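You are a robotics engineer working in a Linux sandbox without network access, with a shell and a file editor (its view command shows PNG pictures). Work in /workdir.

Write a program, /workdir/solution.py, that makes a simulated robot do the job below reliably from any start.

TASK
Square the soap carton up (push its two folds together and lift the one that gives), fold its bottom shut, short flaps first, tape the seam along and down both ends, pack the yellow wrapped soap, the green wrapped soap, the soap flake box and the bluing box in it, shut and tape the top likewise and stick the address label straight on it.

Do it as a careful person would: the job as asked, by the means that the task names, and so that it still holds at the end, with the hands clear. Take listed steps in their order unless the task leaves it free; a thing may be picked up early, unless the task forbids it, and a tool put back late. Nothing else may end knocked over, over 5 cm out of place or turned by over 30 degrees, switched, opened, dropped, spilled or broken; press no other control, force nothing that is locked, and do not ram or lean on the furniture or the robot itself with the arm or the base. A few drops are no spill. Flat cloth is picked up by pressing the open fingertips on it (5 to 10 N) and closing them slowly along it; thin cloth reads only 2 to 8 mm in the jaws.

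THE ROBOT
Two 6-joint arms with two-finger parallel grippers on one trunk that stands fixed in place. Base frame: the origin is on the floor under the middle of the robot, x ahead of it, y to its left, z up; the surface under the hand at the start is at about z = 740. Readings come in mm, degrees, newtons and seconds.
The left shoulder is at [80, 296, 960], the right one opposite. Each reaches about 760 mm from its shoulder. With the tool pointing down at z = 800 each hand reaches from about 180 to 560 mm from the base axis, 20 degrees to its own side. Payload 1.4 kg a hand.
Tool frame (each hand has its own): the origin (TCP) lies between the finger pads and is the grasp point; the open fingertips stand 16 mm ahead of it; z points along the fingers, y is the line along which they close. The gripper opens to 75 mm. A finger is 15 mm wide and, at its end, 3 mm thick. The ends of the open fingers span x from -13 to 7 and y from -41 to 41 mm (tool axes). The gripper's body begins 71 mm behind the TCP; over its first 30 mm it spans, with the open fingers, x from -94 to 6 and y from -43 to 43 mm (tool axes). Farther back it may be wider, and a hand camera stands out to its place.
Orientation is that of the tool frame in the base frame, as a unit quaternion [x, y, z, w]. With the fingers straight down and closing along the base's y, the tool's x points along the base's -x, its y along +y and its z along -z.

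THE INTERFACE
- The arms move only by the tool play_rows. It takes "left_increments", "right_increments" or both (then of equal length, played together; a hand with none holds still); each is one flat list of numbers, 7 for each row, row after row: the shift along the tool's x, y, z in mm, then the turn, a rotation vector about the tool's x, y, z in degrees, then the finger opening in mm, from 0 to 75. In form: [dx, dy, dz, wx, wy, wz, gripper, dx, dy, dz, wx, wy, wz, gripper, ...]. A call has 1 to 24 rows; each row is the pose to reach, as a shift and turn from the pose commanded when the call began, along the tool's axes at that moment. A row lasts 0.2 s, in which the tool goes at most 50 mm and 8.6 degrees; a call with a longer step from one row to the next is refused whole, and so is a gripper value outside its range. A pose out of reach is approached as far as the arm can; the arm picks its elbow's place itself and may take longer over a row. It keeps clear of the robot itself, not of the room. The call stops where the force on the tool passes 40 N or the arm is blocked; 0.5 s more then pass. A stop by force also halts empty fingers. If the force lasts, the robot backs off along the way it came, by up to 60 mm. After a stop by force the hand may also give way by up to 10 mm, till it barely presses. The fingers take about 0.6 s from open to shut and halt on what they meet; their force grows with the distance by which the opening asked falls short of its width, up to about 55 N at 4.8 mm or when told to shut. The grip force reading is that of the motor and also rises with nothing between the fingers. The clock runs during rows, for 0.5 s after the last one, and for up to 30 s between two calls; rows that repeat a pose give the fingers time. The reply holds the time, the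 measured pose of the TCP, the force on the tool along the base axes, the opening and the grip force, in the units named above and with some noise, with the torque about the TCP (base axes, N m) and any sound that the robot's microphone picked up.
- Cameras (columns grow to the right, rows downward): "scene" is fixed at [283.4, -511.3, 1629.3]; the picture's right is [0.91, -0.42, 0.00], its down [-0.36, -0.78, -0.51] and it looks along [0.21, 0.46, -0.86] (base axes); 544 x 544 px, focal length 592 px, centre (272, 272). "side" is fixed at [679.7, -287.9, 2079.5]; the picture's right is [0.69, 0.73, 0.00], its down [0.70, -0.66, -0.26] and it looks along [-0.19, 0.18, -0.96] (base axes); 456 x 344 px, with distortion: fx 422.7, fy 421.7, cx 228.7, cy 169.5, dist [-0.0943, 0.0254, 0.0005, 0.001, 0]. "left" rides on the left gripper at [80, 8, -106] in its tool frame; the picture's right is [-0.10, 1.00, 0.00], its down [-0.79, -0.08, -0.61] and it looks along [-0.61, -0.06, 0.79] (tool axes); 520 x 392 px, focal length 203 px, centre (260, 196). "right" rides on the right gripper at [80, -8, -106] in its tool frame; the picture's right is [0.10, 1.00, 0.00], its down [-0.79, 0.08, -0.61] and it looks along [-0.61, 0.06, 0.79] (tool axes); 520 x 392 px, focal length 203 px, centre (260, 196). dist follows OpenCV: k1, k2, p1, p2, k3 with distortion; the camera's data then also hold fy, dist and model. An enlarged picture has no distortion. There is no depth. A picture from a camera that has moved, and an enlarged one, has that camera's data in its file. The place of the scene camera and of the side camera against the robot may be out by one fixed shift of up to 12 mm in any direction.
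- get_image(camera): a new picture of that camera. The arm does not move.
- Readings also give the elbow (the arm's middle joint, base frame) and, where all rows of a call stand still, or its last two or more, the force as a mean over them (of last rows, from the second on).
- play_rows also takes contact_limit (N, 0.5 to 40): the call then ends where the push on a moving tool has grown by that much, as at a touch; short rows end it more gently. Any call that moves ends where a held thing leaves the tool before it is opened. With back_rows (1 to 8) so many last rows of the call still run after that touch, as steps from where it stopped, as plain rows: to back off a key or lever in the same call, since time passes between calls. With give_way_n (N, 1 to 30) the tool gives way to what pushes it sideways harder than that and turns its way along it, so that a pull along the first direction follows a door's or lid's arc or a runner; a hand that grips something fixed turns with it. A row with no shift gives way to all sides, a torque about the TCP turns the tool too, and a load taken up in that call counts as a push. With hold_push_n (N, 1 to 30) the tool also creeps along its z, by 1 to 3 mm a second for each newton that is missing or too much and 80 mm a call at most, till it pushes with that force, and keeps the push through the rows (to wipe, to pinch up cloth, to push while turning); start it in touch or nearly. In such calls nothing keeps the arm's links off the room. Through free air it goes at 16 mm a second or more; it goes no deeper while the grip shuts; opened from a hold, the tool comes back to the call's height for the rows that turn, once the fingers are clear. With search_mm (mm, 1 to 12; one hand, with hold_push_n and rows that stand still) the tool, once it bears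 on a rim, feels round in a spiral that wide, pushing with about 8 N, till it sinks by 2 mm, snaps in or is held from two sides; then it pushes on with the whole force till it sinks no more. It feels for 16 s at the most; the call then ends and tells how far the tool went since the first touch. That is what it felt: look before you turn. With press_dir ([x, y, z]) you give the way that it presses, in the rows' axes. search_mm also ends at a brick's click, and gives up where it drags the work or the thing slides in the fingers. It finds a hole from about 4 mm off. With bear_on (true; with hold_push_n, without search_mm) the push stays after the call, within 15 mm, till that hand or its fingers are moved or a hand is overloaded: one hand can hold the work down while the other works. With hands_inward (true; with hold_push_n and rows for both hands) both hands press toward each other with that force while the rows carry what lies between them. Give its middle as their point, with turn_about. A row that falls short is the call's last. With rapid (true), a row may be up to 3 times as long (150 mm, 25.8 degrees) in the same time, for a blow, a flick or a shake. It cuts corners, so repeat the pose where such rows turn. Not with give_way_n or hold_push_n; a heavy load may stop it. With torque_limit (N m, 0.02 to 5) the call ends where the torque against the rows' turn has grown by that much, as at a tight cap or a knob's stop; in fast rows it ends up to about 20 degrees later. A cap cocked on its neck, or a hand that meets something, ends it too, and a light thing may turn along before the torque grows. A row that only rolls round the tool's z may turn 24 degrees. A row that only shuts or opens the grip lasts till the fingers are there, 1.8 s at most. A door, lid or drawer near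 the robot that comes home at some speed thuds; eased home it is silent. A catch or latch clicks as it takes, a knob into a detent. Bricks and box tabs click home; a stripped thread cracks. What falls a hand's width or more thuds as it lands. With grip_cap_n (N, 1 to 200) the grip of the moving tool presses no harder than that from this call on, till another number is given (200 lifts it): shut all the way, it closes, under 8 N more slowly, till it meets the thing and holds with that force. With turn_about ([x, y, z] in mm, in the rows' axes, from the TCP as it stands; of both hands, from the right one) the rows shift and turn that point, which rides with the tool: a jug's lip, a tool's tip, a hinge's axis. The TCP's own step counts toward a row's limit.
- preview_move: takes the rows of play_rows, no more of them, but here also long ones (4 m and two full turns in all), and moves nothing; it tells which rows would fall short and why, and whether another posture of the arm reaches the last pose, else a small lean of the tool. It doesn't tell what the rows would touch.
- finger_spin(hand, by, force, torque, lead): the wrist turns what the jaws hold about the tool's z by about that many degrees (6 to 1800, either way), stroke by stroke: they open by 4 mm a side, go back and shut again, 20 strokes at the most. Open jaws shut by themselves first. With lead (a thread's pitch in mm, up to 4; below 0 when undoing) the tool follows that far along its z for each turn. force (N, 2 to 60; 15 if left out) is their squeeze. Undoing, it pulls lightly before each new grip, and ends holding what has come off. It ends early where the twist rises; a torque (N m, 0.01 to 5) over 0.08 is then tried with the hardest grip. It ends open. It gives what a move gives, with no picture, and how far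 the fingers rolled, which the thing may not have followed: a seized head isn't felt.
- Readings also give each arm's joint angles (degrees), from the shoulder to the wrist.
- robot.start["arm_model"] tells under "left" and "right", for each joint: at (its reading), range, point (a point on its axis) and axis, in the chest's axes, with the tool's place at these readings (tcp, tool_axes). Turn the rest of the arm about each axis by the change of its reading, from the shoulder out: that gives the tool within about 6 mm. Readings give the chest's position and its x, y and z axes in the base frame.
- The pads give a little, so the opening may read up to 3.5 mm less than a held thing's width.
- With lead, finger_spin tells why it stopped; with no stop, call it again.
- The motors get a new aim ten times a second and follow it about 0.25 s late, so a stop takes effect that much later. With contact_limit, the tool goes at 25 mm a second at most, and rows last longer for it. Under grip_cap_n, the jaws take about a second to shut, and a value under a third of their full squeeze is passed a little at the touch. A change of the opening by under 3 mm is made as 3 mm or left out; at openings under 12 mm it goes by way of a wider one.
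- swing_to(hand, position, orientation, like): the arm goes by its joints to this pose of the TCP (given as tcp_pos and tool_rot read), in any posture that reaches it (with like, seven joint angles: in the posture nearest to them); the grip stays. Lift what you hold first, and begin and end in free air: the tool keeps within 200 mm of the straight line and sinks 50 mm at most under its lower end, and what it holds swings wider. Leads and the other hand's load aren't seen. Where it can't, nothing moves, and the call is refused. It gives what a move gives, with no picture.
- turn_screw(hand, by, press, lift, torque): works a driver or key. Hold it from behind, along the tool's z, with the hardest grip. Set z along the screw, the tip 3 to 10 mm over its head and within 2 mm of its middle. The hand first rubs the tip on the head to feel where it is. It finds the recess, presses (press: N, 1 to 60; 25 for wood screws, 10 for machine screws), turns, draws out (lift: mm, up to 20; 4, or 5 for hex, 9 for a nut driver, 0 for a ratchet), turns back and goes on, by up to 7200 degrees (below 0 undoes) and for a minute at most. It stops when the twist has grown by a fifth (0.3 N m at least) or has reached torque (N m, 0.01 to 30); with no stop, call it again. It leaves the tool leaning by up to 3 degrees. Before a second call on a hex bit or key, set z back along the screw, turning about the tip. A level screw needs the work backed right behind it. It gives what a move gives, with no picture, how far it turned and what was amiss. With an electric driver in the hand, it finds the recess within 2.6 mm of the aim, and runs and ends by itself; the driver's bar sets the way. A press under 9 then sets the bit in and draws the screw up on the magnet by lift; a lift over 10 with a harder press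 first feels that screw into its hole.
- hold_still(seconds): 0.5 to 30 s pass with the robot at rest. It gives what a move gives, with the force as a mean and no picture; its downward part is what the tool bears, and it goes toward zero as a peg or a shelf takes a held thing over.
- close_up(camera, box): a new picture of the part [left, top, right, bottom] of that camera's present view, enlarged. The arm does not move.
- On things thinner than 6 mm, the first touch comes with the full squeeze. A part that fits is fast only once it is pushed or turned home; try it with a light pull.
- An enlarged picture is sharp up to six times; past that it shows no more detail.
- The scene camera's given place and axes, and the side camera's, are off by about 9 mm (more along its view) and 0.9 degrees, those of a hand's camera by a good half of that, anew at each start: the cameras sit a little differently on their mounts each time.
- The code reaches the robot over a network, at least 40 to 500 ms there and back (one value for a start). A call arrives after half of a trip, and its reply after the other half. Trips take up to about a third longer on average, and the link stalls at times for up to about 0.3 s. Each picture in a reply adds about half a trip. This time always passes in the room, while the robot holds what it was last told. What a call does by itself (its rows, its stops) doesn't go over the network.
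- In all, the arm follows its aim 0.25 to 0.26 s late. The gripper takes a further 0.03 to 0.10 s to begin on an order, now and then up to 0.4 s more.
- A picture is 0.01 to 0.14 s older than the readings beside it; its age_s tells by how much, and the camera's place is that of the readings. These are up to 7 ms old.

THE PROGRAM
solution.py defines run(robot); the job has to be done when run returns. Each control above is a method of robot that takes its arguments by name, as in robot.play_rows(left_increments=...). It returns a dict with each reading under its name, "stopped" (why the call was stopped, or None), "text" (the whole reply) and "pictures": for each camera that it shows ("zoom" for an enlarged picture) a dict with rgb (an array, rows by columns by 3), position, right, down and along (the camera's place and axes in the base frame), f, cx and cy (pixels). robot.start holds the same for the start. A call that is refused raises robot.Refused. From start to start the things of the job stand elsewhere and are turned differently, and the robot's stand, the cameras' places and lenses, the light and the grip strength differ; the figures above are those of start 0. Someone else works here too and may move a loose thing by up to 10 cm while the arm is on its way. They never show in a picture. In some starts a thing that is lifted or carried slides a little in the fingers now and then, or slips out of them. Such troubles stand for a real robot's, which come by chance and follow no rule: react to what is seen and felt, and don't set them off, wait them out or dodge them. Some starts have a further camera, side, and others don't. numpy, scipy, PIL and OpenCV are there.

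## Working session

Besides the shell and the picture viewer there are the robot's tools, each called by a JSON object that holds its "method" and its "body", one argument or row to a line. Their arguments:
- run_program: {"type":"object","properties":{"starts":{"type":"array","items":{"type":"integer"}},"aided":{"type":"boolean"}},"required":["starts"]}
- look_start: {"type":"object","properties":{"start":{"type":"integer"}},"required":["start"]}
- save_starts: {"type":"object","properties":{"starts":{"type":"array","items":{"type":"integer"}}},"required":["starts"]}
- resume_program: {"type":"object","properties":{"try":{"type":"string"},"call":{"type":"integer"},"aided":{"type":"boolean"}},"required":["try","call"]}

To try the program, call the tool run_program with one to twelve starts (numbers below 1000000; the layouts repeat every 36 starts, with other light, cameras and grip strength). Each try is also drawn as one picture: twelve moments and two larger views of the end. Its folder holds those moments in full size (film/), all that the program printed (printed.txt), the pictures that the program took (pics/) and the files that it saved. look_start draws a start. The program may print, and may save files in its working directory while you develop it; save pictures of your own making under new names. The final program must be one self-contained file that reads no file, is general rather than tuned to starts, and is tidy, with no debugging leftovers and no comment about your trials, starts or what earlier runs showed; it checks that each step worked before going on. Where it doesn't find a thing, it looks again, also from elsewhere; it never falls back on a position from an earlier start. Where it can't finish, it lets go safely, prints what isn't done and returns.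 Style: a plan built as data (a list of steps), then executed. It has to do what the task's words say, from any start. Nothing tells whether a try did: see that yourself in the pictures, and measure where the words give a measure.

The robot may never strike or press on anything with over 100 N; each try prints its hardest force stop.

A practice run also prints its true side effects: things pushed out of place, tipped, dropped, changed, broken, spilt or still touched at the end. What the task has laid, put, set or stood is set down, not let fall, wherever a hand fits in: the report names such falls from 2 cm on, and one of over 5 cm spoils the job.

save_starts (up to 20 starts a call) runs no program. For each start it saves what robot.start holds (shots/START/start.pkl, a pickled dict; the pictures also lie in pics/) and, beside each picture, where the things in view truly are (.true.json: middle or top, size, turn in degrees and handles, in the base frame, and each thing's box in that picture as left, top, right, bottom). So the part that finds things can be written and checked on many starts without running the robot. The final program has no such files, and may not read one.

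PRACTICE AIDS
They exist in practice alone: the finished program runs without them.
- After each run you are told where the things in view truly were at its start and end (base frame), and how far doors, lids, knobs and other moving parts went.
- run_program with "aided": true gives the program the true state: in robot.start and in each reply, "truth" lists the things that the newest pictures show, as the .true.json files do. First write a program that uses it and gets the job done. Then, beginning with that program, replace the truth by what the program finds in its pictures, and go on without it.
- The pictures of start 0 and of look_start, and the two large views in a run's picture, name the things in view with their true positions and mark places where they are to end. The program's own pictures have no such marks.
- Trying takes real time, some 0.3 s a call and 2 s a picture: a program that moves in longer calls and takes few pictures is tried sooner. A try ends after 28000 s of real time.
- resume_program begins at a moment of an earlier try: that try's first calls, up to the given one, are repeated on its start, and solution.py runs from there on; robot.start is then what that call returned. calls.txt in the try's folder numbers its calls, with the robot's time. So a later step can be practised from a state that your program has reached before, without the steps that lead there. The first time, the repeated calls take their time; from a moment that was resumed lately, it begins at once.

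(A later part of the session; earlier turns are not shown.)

View /workdir/dev/t.png

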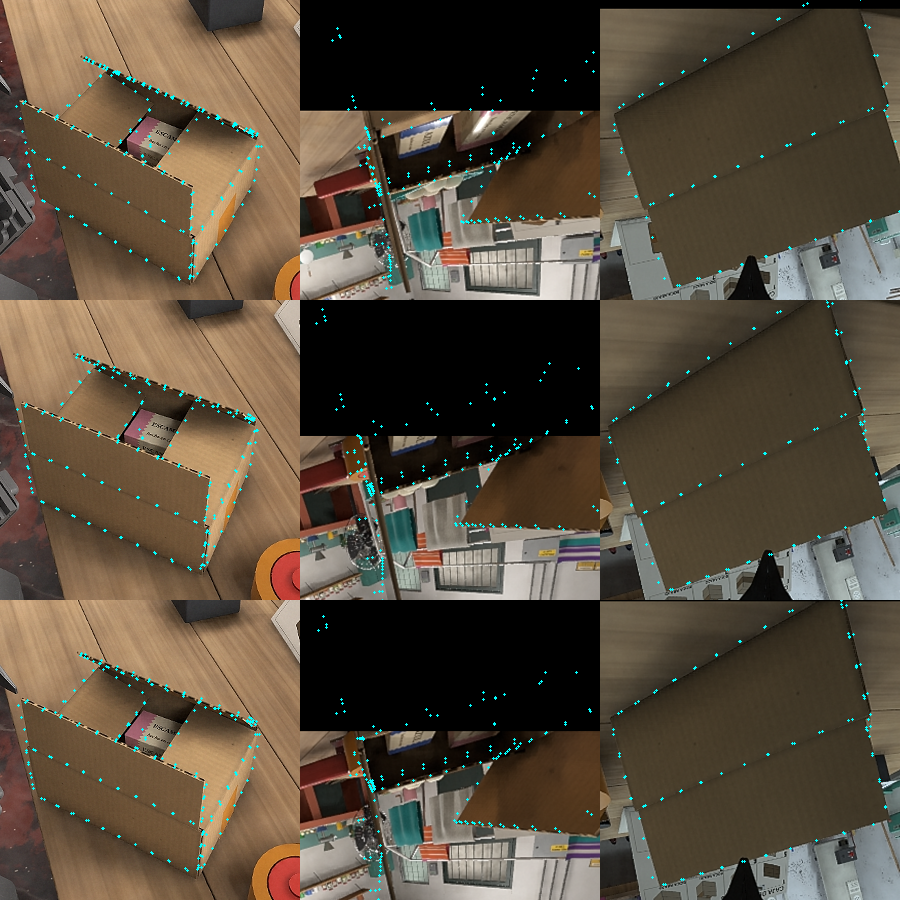

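View /workdir/runs/088_start1058/film.png

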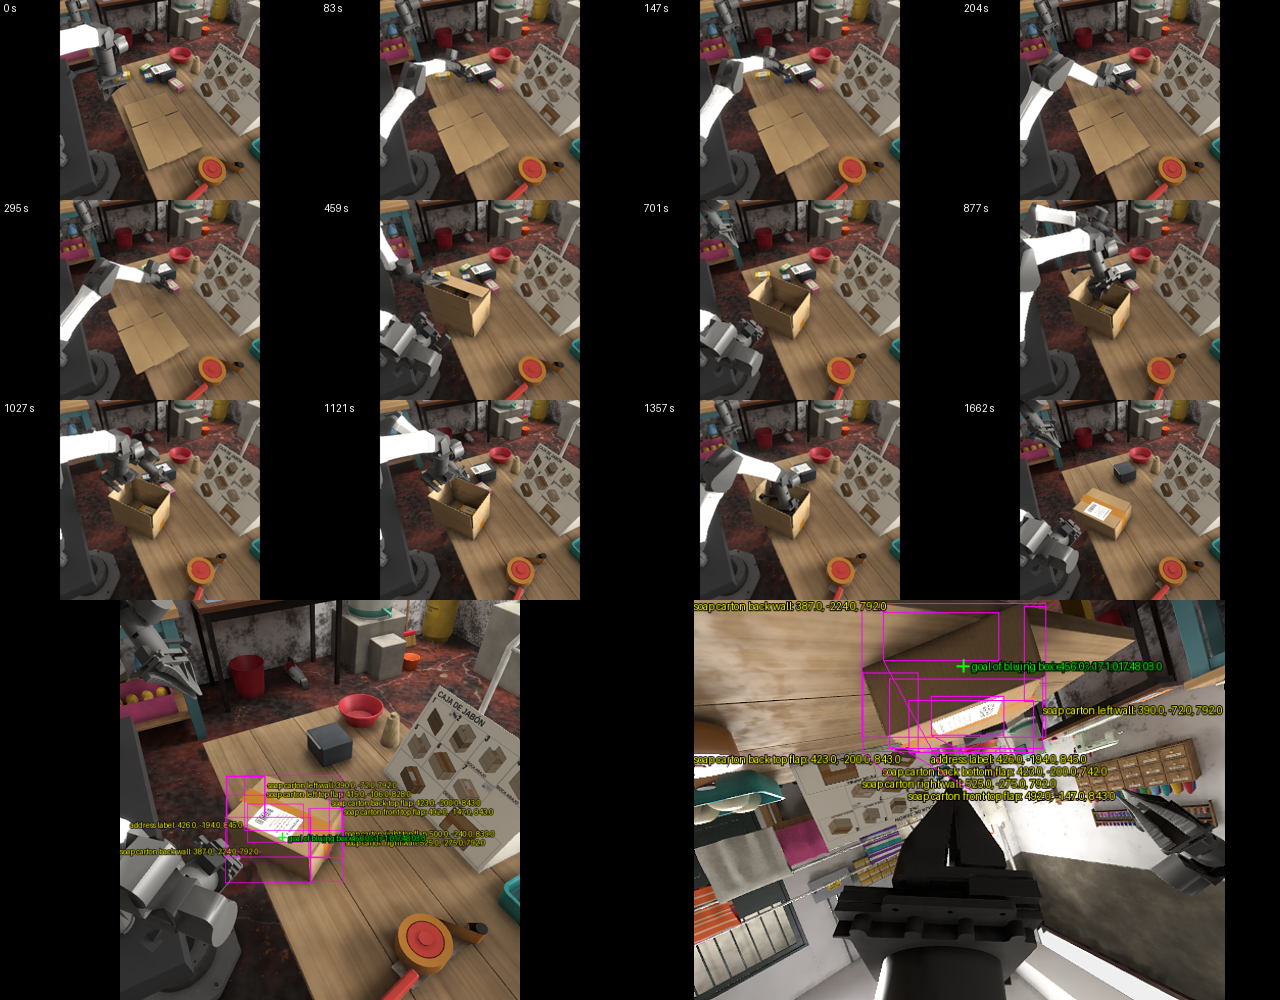

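```bash
cd /workdir; python3 dev/cv.py 088 1058 -l 380 1150; sed -n '1,/^def tape_shows/p' src/o_tape.py
```

```text
212:383 213:386 214:388 215:389 216:395 217:396 218:396Z 219:397Z 220:397Z 221:409 222:409Z 223:409I 224:410I 225:417 226:420 227:422 228:426hold_still 229:428 230:430 231:436 232:437 233:437Z 234:437Z 235:437Z 236:442 237:442Z 238:442I 239:443Z 240:445 241:446 242:447 243:448 244:450 245:451 246:452 247:454 248:456 249:459 250:463hold_still 251:465 252:466 253:467 254:467Z 255:468I 256:468Z 257:474 258:474Z 259:474I 260:474Z 261:477 262:478 263:479 264:481 265:482 266:484 267:487 268:490 269:493hold_still 270:495 271:496 272:498 273:498Z 274:498I 275:498Z 276:504 277:504Z 278:504I 279:507 280:508 281:510 282:511 283:512 284:512 285:514 286:515swing_to 287:515swing_to 288:521 289:522 290:522Z 291:522Z 292:522Z 293:527 294:527Z 295:528I 296:530 297:531 298:532 299:534 300:534 301:536 302:537 303:539 304:540 305:542 306:543 307:544Z 308:544I 309:548 310:548Z 311:548I 312:548Z 313:551 314:552 315:554 316:557 317:557Z 318:557I 319:557Z 320:565 321:567 322:567Z 323:567I 324:570 325:571 326:572 327:573 328:574 329:575 330:576 331:578 332:579 333:579I 334:582 335:588 336:590 337:591I 338:592 339:594 340:596 341:598 342:600 343:602 344:604 345:605 346:609 347:612 348:617 349:619 350:621 351:623 352:624 353:626 354:627 355:628 356:630 357:632 358:635 359:641 360:642 361:643 362:645 363:647 364:648 365:654 366:656 367:656Z 368:656Z 369:656Z 370:657Z 371:658Z 372:658Z 373:666 374:666 375:666Z 376:667I 377:667I 378:670 379:672 380:673 381:677 382:678 383:682 384:686 385:691 386:693 387:694 388:700 389:701 390:701Z 391:702Z 392:702Z 393:712 394:712Z 395:713Z 396:715 397:716 398:717 399:720 400:722 401:727 402:728 403:729 404:730 405:731 406:733 407:734 408:736 409:737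 410:737Z 411:737I 412:737Z 413:747 414:748 415:748Z 416:748Z 417:751 418:752 419:753 420:754 421:755 422:758 423:759 424:765 425:765Z 426:765Z 427:765I 428:768 429:769 430:770 431:772 432:772 433:774 434:776 435:777 436:778 437:780 438:780Z 439:781Z 440:788 441:788Z 442:789Z 443:790 444:791 445:793 446:794 447:796 448:798 449:804 450:806 451:807 452:808 453:809 454:811 455:812 456:814 457:815 458:815Z 459:815Z 460:815I 461:823 462:824 463:824Z 464:824Z 465:826 466:827 467:828 468:829 469:831 470:832 471:833 472:836 473:837 474:842 475:842Z 476:842Z 477:842I 478:845 479:846 480:848 481:849 482:850 483:851 484:853 485:854 486:856 487:858 488:858Z 489:858Z 490:877 491:879 492:879Z 493:880Z 494:881 495:882 496:886 497:887 498:888 499:891 500:891Z 501:892Z 502:905 503:905Z 504:905Z 505:907 506:908 507:911 508:912 509:916 510:916Z 511:916Z 512:929 513:929Z 514:929Z 515:931 516:932 517:933 518:936 519:938 520:941 521:941Z 522:941Z 523:948 524:948Z 525:948Z 526:950 527:951 528:952 529:955 530:956 531:957 532:958 533:962 534:962Z 535:962Z 536:963I 537:963I 538:963I 539:972 540:972I 541:972I 542:972I 543:976 544:976I 545:976I 546:982 547:983 548:983I 549:983I 550:1003 551:1006 552:1006Z 553:1006Z 554:1008 555:1011 556:1012 557:1014 558:1017 559:1017Z 560:1017Z 561:1028 562:1028Z 563:1028Z 564:1030 565:1032 566:1034 567:1035 568:1036 569:1039 570:1039Z 571:1039Z 572:1040I 573:1040I 574:1041I 575:1052 576:1053Z 577:1053Z 578:1055 579:1056 580:1059 581:1060 582:1061 583:1062 584:1065 585:1065Z 586:1066Z 587:1066I 588:1067I 589:1067I 590:1080 591:1080Z 592:1080Z 593:1083 594:1084 595:1086 596:1088 597:1089 598:1090 599:1093 600:1093Z 601:1093Z 602:1094I 603:1094I 604:1094I 605:1107 606:1107Z 607:1107Z 608:1109 609:1110 610:1111 611:1114 612:1115 613:1116 614:1118 615:1120 616:1120Z 617:1120Z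 618:1122I 619:1122I 620:1122I 621:1135 622:1135Z 623:1135Z 624:1137 625:1140 626:1141 627:1142 628:1144 629:1145 630:1146 631:1149 632:1149Z 633:1149Z

# ---------------------------------------------------------------- taping

FOR_TAPING = gun_grasp(178, 10, True)
STEEP, LOW = 86, 42


def gun_strain(job, gun, grasp):
    lifted = gun.shifted(55 * UP)
    return worst([Stance({"right": p}, openings={"right": 52}) for p in (gun @ grasp, (gun @ grasp).backed(70), lifted @ grasp)],
                 job.obstacles("gun"))


def bearing(job, gun, force=(0, 0, 0)):
    """The pose to command so that the held gun stands at a pose, its roller pushing with a force."""
    grasp = job.holding["right"][1]
    pose = pushing("right", gun @ grasp, GUN_WEIGHT * UP, grasp.inv()(GUN_MIDDLE))
    return pushing("right", pose, force, grasp.inv().p)


def rolled(gun, roll):
    """The gun turned about its handle, and how high it then has to be lifted to rest on its edge."""
    return gun @ Pose((0, HANDLE_Y, 0), rx(roll)) @ Pose((0, -HANDLE_Y, 0)), 82 * abs(sin(roll)) * UP


def find_gun_again(job):
    """Whether the gun is still about where it was."""
    expected = job.gun
    pose = see_close(job, gun_model(), expected @ Pose(ROLL), 380, "right")
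    job.gun = pose @ Pose(-ROLL) if pose else search(job, find_gun, "tape gun")
    return pose and np.dot(job.gun.gap(expected), (1, 2)) < 25


def take_gun(job, grasp, roll=0.0):
    rig = job.rig
    job.travel({"right": (rolled(job.gun, roll)[0] @ grasp).backed(70)}, {"right": 52}, rest=2)
    if not find_gun_again(job):
        raise Trouble("the tape gun has been moved")
    gun, lift = rolled(job.gun, roll)
    close_in(rig, "right", (gun @ grasp).backed(42), gun @ grasp)
    along, _, height = gun.inv()(rig.pose("right").p)
    rig.set_grip("right", 30, rest=1, grip_cap_n=200)
    rig.work_fingers({"right": rig.aim["right"].shifted(lift / 2)}, 0, rest=4)
    if not 17 < rig.opening("right") < 29:
        raise Trouble("the fingers missed the tape gun's handle")
    job.take_up("right", "gun", Pose((along, HANDLE_Y, height), grasp.R), GUN_BALLS)


def release_gun(job, gun, roll=0.0):
    rig, pose = job.rig, rolled(gun, roll)[0] @ job.holding["right"][1]
    rig.go("right", pose.shifted(rolled(gun, roll)[1] / 2 - UP), step=10, rest=1)
    rig.set_grip("right", 52)
    job.let_be("right", gun)
    rig.go("right", pose.backed(75), step=25)


def lay_gun(job, gun):
    job.travel({"right": bearing(job, gun.shifted(50 * UP))})
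    job.rig.go("right", bearing(job, gun.shifted(8 * UP)), step=12)
    release_gun(job, gun)


def shift_gun(job, goal, slack=0.0):
    """Slides the gun to the goal, give or take the slack; where it lies far out, the hand leans and tips it."""
    middle = Pose(GUN_MIDDLE)

    def eased(x):
        dx, dy, yaw = slack * np.tanh(x[4:])
        return goal @ middle @ Pose((dx, dy, 0), rz(0.75 * yaw)) @ middle.inv()

    def stances(x):
        return [Stance({"right": (rolled(gun, roll)[0] @ gun_grasp(*x[:2], False)).backed(back)}, openings={"right": 52})
                for gun, roll in ((job.gun, x[2]), (eased(x), x[3])) for back in (0, 70)]

    x = tune(stances, (232, 10, 0, 0, 0, 0, 0), (5, 12, 4, 2, 0.5, 0.5, 0.5), job.obstacles("gun"))[0]
    log('  shift gun', x, round(DEV.strain, 1), np.array(job.gun.gap(goal)))  # DEV
    take_gun(job, gun_grasp(*x[:2], False), x[2])
    first, last = (Pose.shifted(*rolled(gun, roll)) @ middle for gun, roll in ((job.gun, x[2]), (eased(x), x[3])))
    way = [first.towards(last, k) @ middle.inv() @ job.holding["right"][1] for k in np.linspace(0, 1, 6)]
    job.rig.go("right", *[pose.shifted(3 * UP) for pose in way], step=15, spin=6, rest=1)
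    job.rig.settle("right", way[-1].shifted(UP), within=3, tries=2)
    release_gun(job, eased(x), x[3])


def handy_gun_pose(job, near):
    """The nearest pose in which the gun lies free and can be held as taping needs."""
    middle, others, best = Pose(GUN_MIDDLE), job.obstacles("gun") + working_zone(job.work), (np.inf, None)
    changes = itertools.product(range(-140, 41, 20), range(-60, 161, 20), range(-12, 67, 6))
    for cost, x, y, yaw in sorted((math.hypot(x, y) / 25 + abs(yaw) / 12, x, y, yaw) for x, y, yaw in changes):
        if cost > best[0]:
            break
        gun = (near @ middle @ Pose(R=rz(yaw))).shifted((x, y, 0)) @ middle.inv()
        if job.rig.room("right", gun @ FOR_TAPING) < 0 or not job.table.holds(gun([ROLL, (-225, HANDLE_Y, 0)]), 10).all():
            continue
        crowded = max(0, 15 - clearances(placed(gun, GUN_BALLS), others).min())
        best = min(best, (cost + gun_strain(job, gun, FOR_TAPING) + crowded, gun), key=lambda option: option[0])
    if not best[1]:
        raise Trouble("no place to take the tape gun from")
    return best[1]


def ready_gun(job):
    for _ in range(3):
        if gun_strain(job, job.gun, FOR_TAPING) < 10:
            return
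        shift_gun(job, handy_gun_pose(job, job.gun))
        find_gun_again(job)
    raise Trouble("the tape gun does not come to lie within reach")


def return_gun(job):
    for attempt in range(3):
        far, turned = (job.gun @ Pose(GUN_MIDDLE)).gap(job.gun_home @ Pose(GUN_MIDDLE))
        log('  gun from home', round(far), round(turned))  # DEV
        if far < (38 if attempt else 25) and turned < (23 if attempt else 15):
            return
        shift_gun(job, job.gun_home, 22 / (1 + attempt / 2))
        find_gun_again(job)
    raise Trouble("the tape gun is not back in its place")


def far_hold(box, x, gap=0.0):
    """The closed left hand on the far flap, out of the gun's way."""
    return touching(leaning(box, *x[1:]), box((66, limited(x[0], 105), LONG_HINGE + BOARD / 2)), UP, gap)


def far_hold_plan(job):
    box = job.carton.pose
    guns = [gun_at(box, *place) for place in ((40, 12, 85), (123, 12, 46), (153, 2, 42), (136, -56, 42), (165, -30, 46))]

    def stances(x):
        return [Stance({"left": far_hold(box, x), "right": gun @ FOR_TAPING}, carton_blocks(box, SHUT), {"right": 22},
                       placed(gun, GUN_BALLS), apart=31) for gun in guns]

    x = tune(stances, (60, 40, 42, -60), (40, 25, 25, 40), job.obstacles("carton", "gun"), [(60, 25, 55, -95), (110, 45, 45, -70)])[0]
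    log('  far hold', x, round(DEV.strain, 1))  # DEV
    return functools.partial(far_hold, box, x)


def roll_in_hand(job):
    """Where the hand's camera sees the roll: along the handle and along the fingers, the ways in which the gun can slide."""
    view, model = job.rig.look("right"), gun_model()
    view.pose = (job.rig.pose("right") @ job.holding["right"][1].inv() @ Pose(ROLL, rx(90))).inv() @ view.pose
    view.free = np.ones_like(view.free)
    return Sight([view], np.zeros(3), 160).fit(model, Pose(R=rx(-90)), 32, 6).p[:2]


def aim_gun(job):
    """Takes the gun to the carton's right end, and takes it anew if it slides in the fingers on the way."""
    for attempt in range(4):
        take_gun(job, FOR_TAPING)
        seated = roll_in_hand(job)
        job.rig.go("right", bearing(job, job.gun.shifted(60 * UP)), step=20)
        job.travel({"right": bearing(job, gun_at(job.carton.pose, -165, -48, STEEP))}, rest=1)
        dev_gun(job, 'ready')  # DEV
        slid = roll_in_hand(job) - seated
        log('  grasp', seated, slid)  # DEV
        if np.linalg.norm(slid * (1, 0.6)) < 4 + attempt:
            return
        lay_gun(job, job.gun)
    raise Trouble("the tape gun keeps sliding in the fingers")


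def run_tape(job, across, hold):
    """Rolls the tape up the right end, along the seam and down the left end, and cuts it.
    The left hand keeps the flaps down: across the seam at first, then on the far flap."""
    rig, box, top = job.rig, job.carton.pose, -3.0

    def gun(along, height, rise, push=0.0, press=0.0):
        return bearing(job, gun_at(box, along, top + height, rise), box.R @ vec(0, push, -press))

    def roller():
        return (box.inv() @ rig.pose("right") @ job.holding["right"][1].inv()).p - (0, 0, LONG_HINGE + BOARD / 2)

    def holding(pose, push, press):
        return pushing("left", pose, box.R @ vec(0, push, -press))

    rig.go("right", gun(-160, -54, STEEP), gun(-140, -54, STEEP), step=15)
    rig.both([{"right": gun(-135, -54, STEEP, 6), "left": holding(across, -2.5, 12)}], step=10, rest=1)
    right_end = roller()[1]
    dev_gun(job, 'wall')  # DEV
    rig.go("right", gun(right_end, -18, STEEP, 6), step=10)
    rig.heard.clear()
    rig.go("right", gun(right_end, 18, STEEP, 4.5), step=5)
    dev_gun(job, 'over')  # DEV
    rig.both([{"right": gun(right_end + 23, 24, STEEP), "left": holding(across, 0, 12)}], step=10)
    rig.go("right", gun(right_end + 25, 12, STEEP, 0.5, 5), step=8)
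    dev_gun(job, 'down')  # DEV
    rig.go("right", gun(-25, 12, 90, 0.5, 5), step=14)
    top += roller()[2] - ROLLER
    dev_gun(job, 'mid')  # DEV
    rig.go("left", across.shifted(25 * UP), step=25)
    job.travel({"left": hold(25)}, {"left": 0})
    rig.go("left", hold(), holding(hold(), 0, 9), step=12, rest=1)
    rig.go("right", gun(40, 12, 85, 0.5, 6), gun(70, 12, 70, 0.5, 8), gun(98, 12, 55, 0.5, 8), gun(112, 12, 48, 0.5, 6), step=10)
    dev_gun(job, 'end')  # DEV
    left_end = right_end + 2 * (HALF_LENGTH + BOARD / 2 + ROLLER) - 1
    for landing in (-8, -14):
        rig.go("right", gun(left_end + 4, 12, LOW, 0.5, 4), gun(left_end + 15, 8, LOW, 0, 2), step=6)
        dev_gun(job, 'drop')  # DEV
        rig.go("right", gun(left_end + 14, landing - 2, LOW), gun(left_end + 4, landing, LOW), step=8)
        dev_gun(job, 'off')  # DEV
        rig.both([{"right": gun(left_end, landing, LOW, -5.5), "left": holding(hold(), 2, 9)}], step=8, rest=1)
        dev_gun(job, 'wall2')  # DEV
        rig.go("right", gun(left_end, -40, LOW, -5.5), step=10)
        dev_gun(job, 'half')  # DEV
        if roller()[2] < -24:
            break
    whole = "rip" in rig.heard and "snap" not in rig.heard
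    rig.go("right", gun(left_end, -60, LOW, -5.5), step=10, rest=1)
    dev_gun(job, 'bottom')  # DEV
    rig.both([{"right": gun(left_end + 8, -58, LOW), "left": holding(hold(), 0, 9)}], step=15)
    dev_gun(job, 'c0')  # DEV
    rig.go("right", gun(left_end + 25, -50, 55), step=15)
    dev_gun(job, 'c1')  # DEV
    rig.go("left", hold(20), hold(20).shifted(box.R @ vec(0, 30, 20)), step=25)
    dev_gun(job, 'c2')  # DEV
    rig.go("right", gun(left_end + 45, 20, 55), gun(165, 65, 80), gun(60, 70, 90), step=25, may_stop=True)
    dev_gun(job, 'cut')  # DEV
    return whole


def tape_shows(job, views):
```

```bash
cd /workdir; H=400 C=5 python3 dev/cv.py 088 1058:367-377,390-392,415-416; python3 dev/cv.py 088 1063 -l 540 700; python3 dev/cv.py 088 1063 -l 1080 1400
```

```text
14
242:544Z 243:544Z 244:544Z 245:552 246:552 247:552Z 248:553I 249:553I 250:555 251:557 252:559 253:562 254:564 255:568 256:572 257:577 258:579 259:580 260:586 261:587 262:587Z 263:587Z 264:587Z 265:599 266:599Z 267:599Z 268:600Z 269:610 270:611 271:612 272:612Z 273:613Z 274:613Z 275:624 276:624Z 277:624Z 278:624Z 279:626I 280:626I 281:626I 282:656Z 283:656Z 284:656Z 285:662 286:662I 287:662I 288:662I 289:666 290:666I 291:666I 292:672 293:673 294:673I 295:673I
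530:1080 531:1081 532:1082 533:1084 534:1085 535:1088 536:1090 537:1093 538:1103hold_still 539:1104 540:1106 541:1107 542:1108Z 543:1108I 544:1108I 545:1120 546:1120Z 547:1120I 548:1120I 549:1127 550:1127Z 551:1128I 552:1128I 553:1135 554:1135Z 555:1135I 556:1135I 557:1142 558:1142 559:1146 560:1147Z 561:1147Z 562:1147Z 563:1151 564:1151Z 565:1152I 566:1152Z 567:1159 568:1160 569:1162 570:1165 571:1165Z 572:1165I 573:1165Z 574:1177 575:1179 576:1179Z 577:1179I 578:1182 579:1182 580:1184 581:1185 582:1186 583:1187 584:1188 585:1190 586:1190I 587:1192 588:1199 589:1201 590:1201I 591:1203 592:1205 593:1206 594:1209 595:1210 596:1212 597:1214 598:1215 599:1220 600:1222 601:1228 602:1229 603:1232 604:1233 605:1235 606:1237 607:1238 608:1239 609:1240 610:1242 611:1246 612:1252 613:1253 614:1254 615:1256 616:1258 617:1259 618:1265 619:1267 620:1267Z 621:1267Z 622:1268Z 623:1274 624:1274Z 625:1274Z 626:1274Z 627:1280Z 628:1280Z 629:1280Z 630:1283 631:1284Z 632:1284I 633:1286 634:1287 635:1288 636:1290 637:1291 638:1292 639:1293 640:1295 641:1296 642:1298 643:1300 644:1300Z 645:1300I 646:1306 647:1306Z 648:1306Z 649:1309 650:1310 651:1311 652:1312 653:1313 654:1315 655:1319 656:1324 657:1324Z 658:1324I 659:1324I 660:1326 661:1326Z 662:1327I 663:1327I 664:1332 665:1332Z 666:1332I 667:1333I 668:1336 669:1337 670:1341 671:1341Z 672:1341Z 673:1341Z 674:1349 675:1349Z 676:1349I 677:1349I 678:1351 679:1352Z 680:1352I 681:1352I 682:1357 683:1358 684:1359 685:1360 686:1362 687:1366 688:1367 689:1368 690:1370 691:1371 692:1374 693:1375 694:1377 695:1379 696:1381 697:1383 698:1386 699:1387Z 700:1387Z 701:1387Z 702:1391Z 703:1391Z 704:1391Z
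```

View /workdir/dev/t.png

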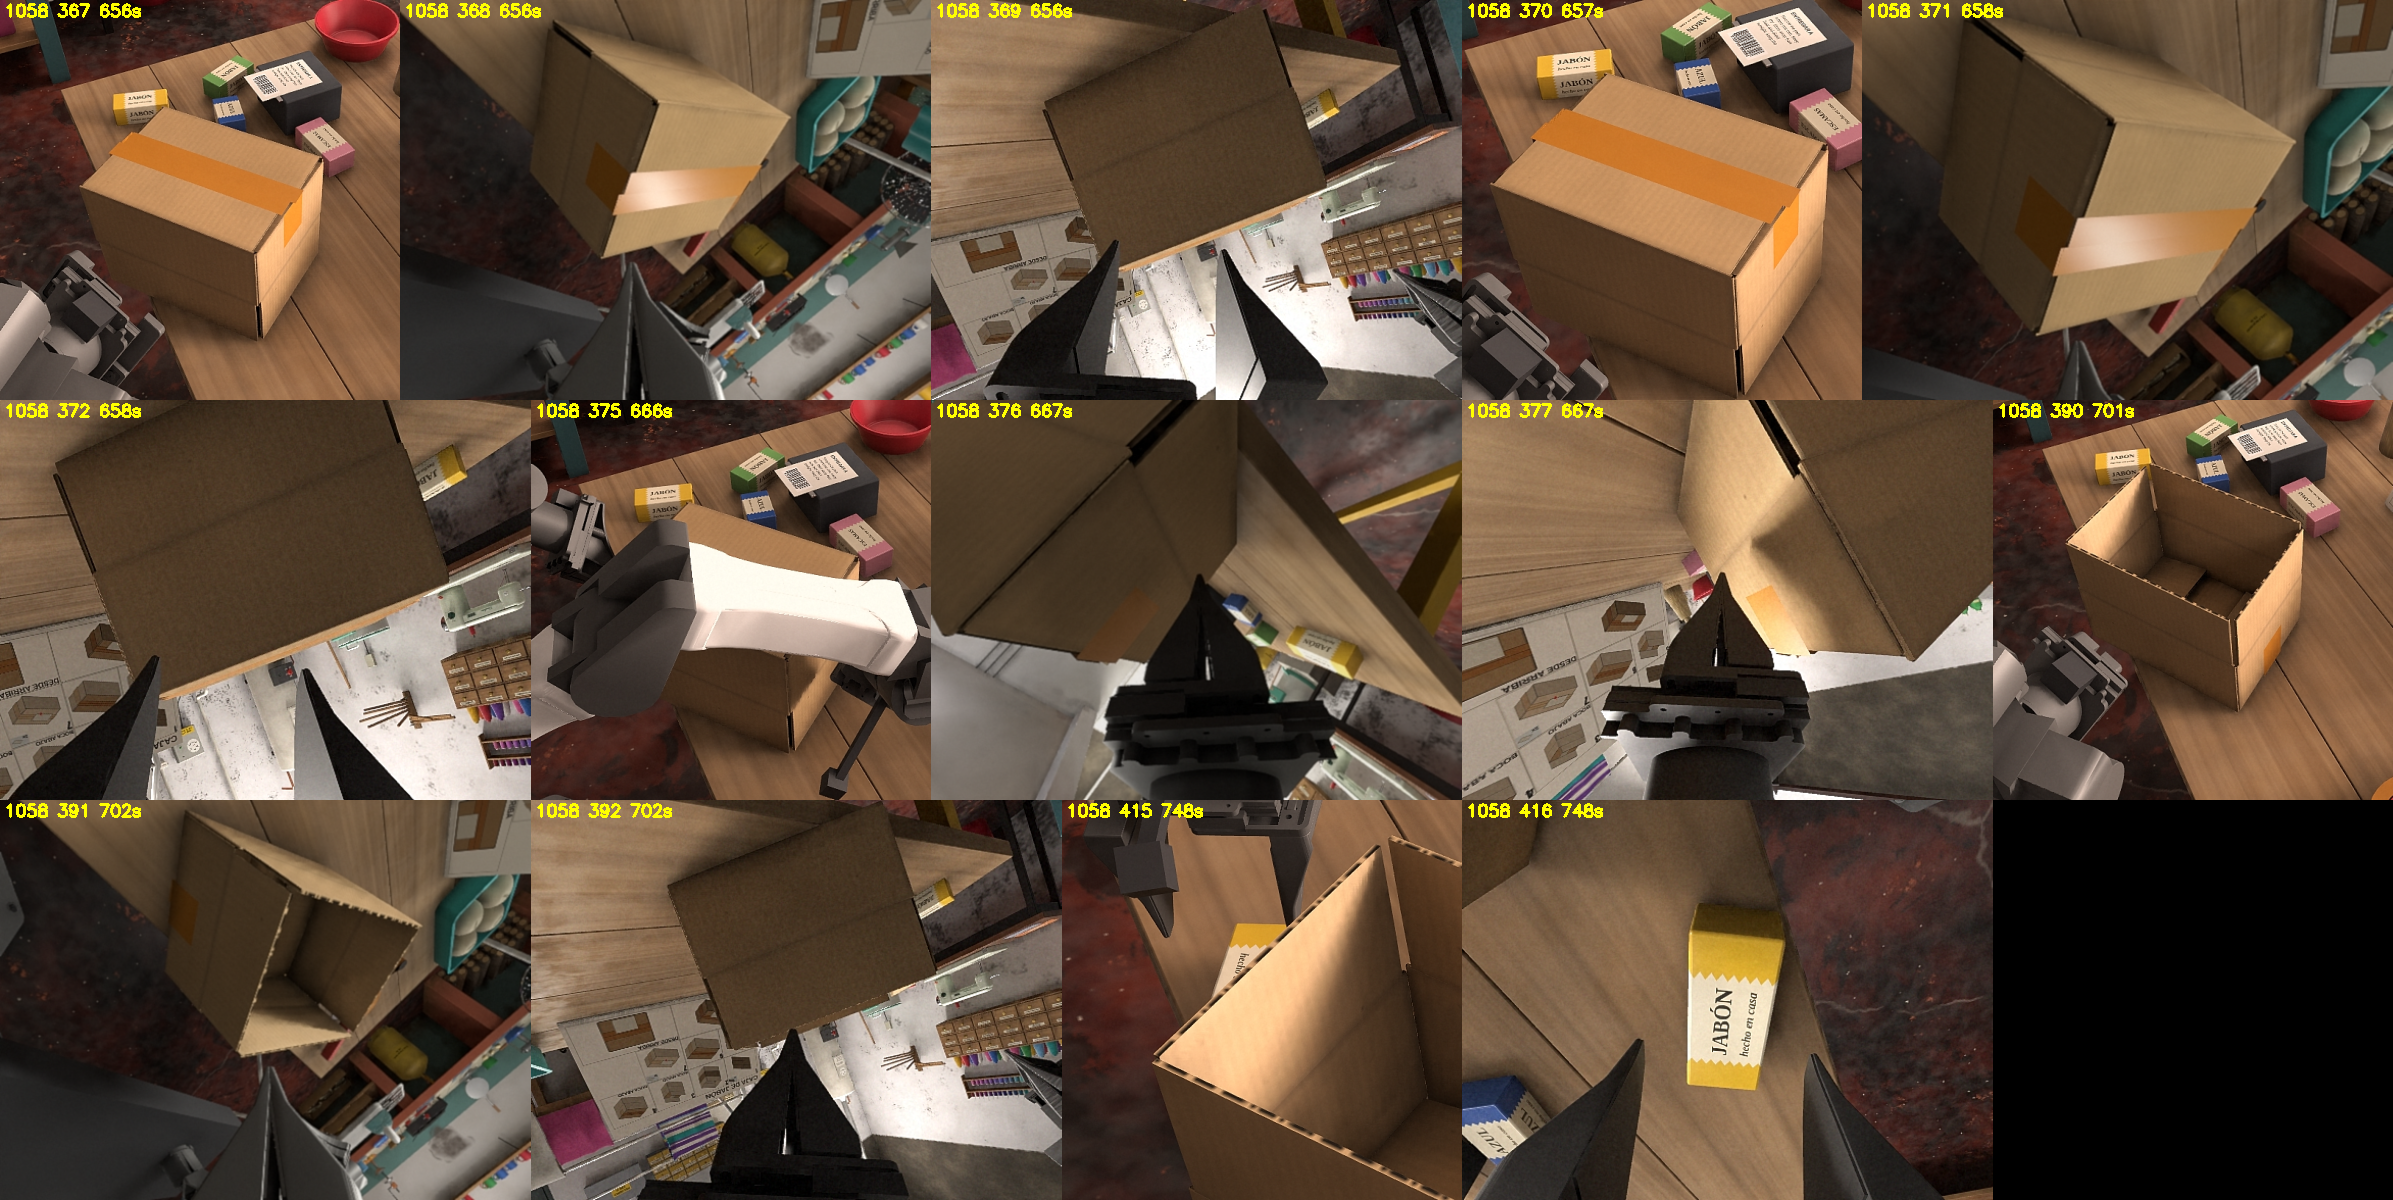

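```bash
cd /workdir; H=330 C=6 python3 dev/cv.py 088 1063:262-264,272-284,546-556,657-667
```

```text
33
```

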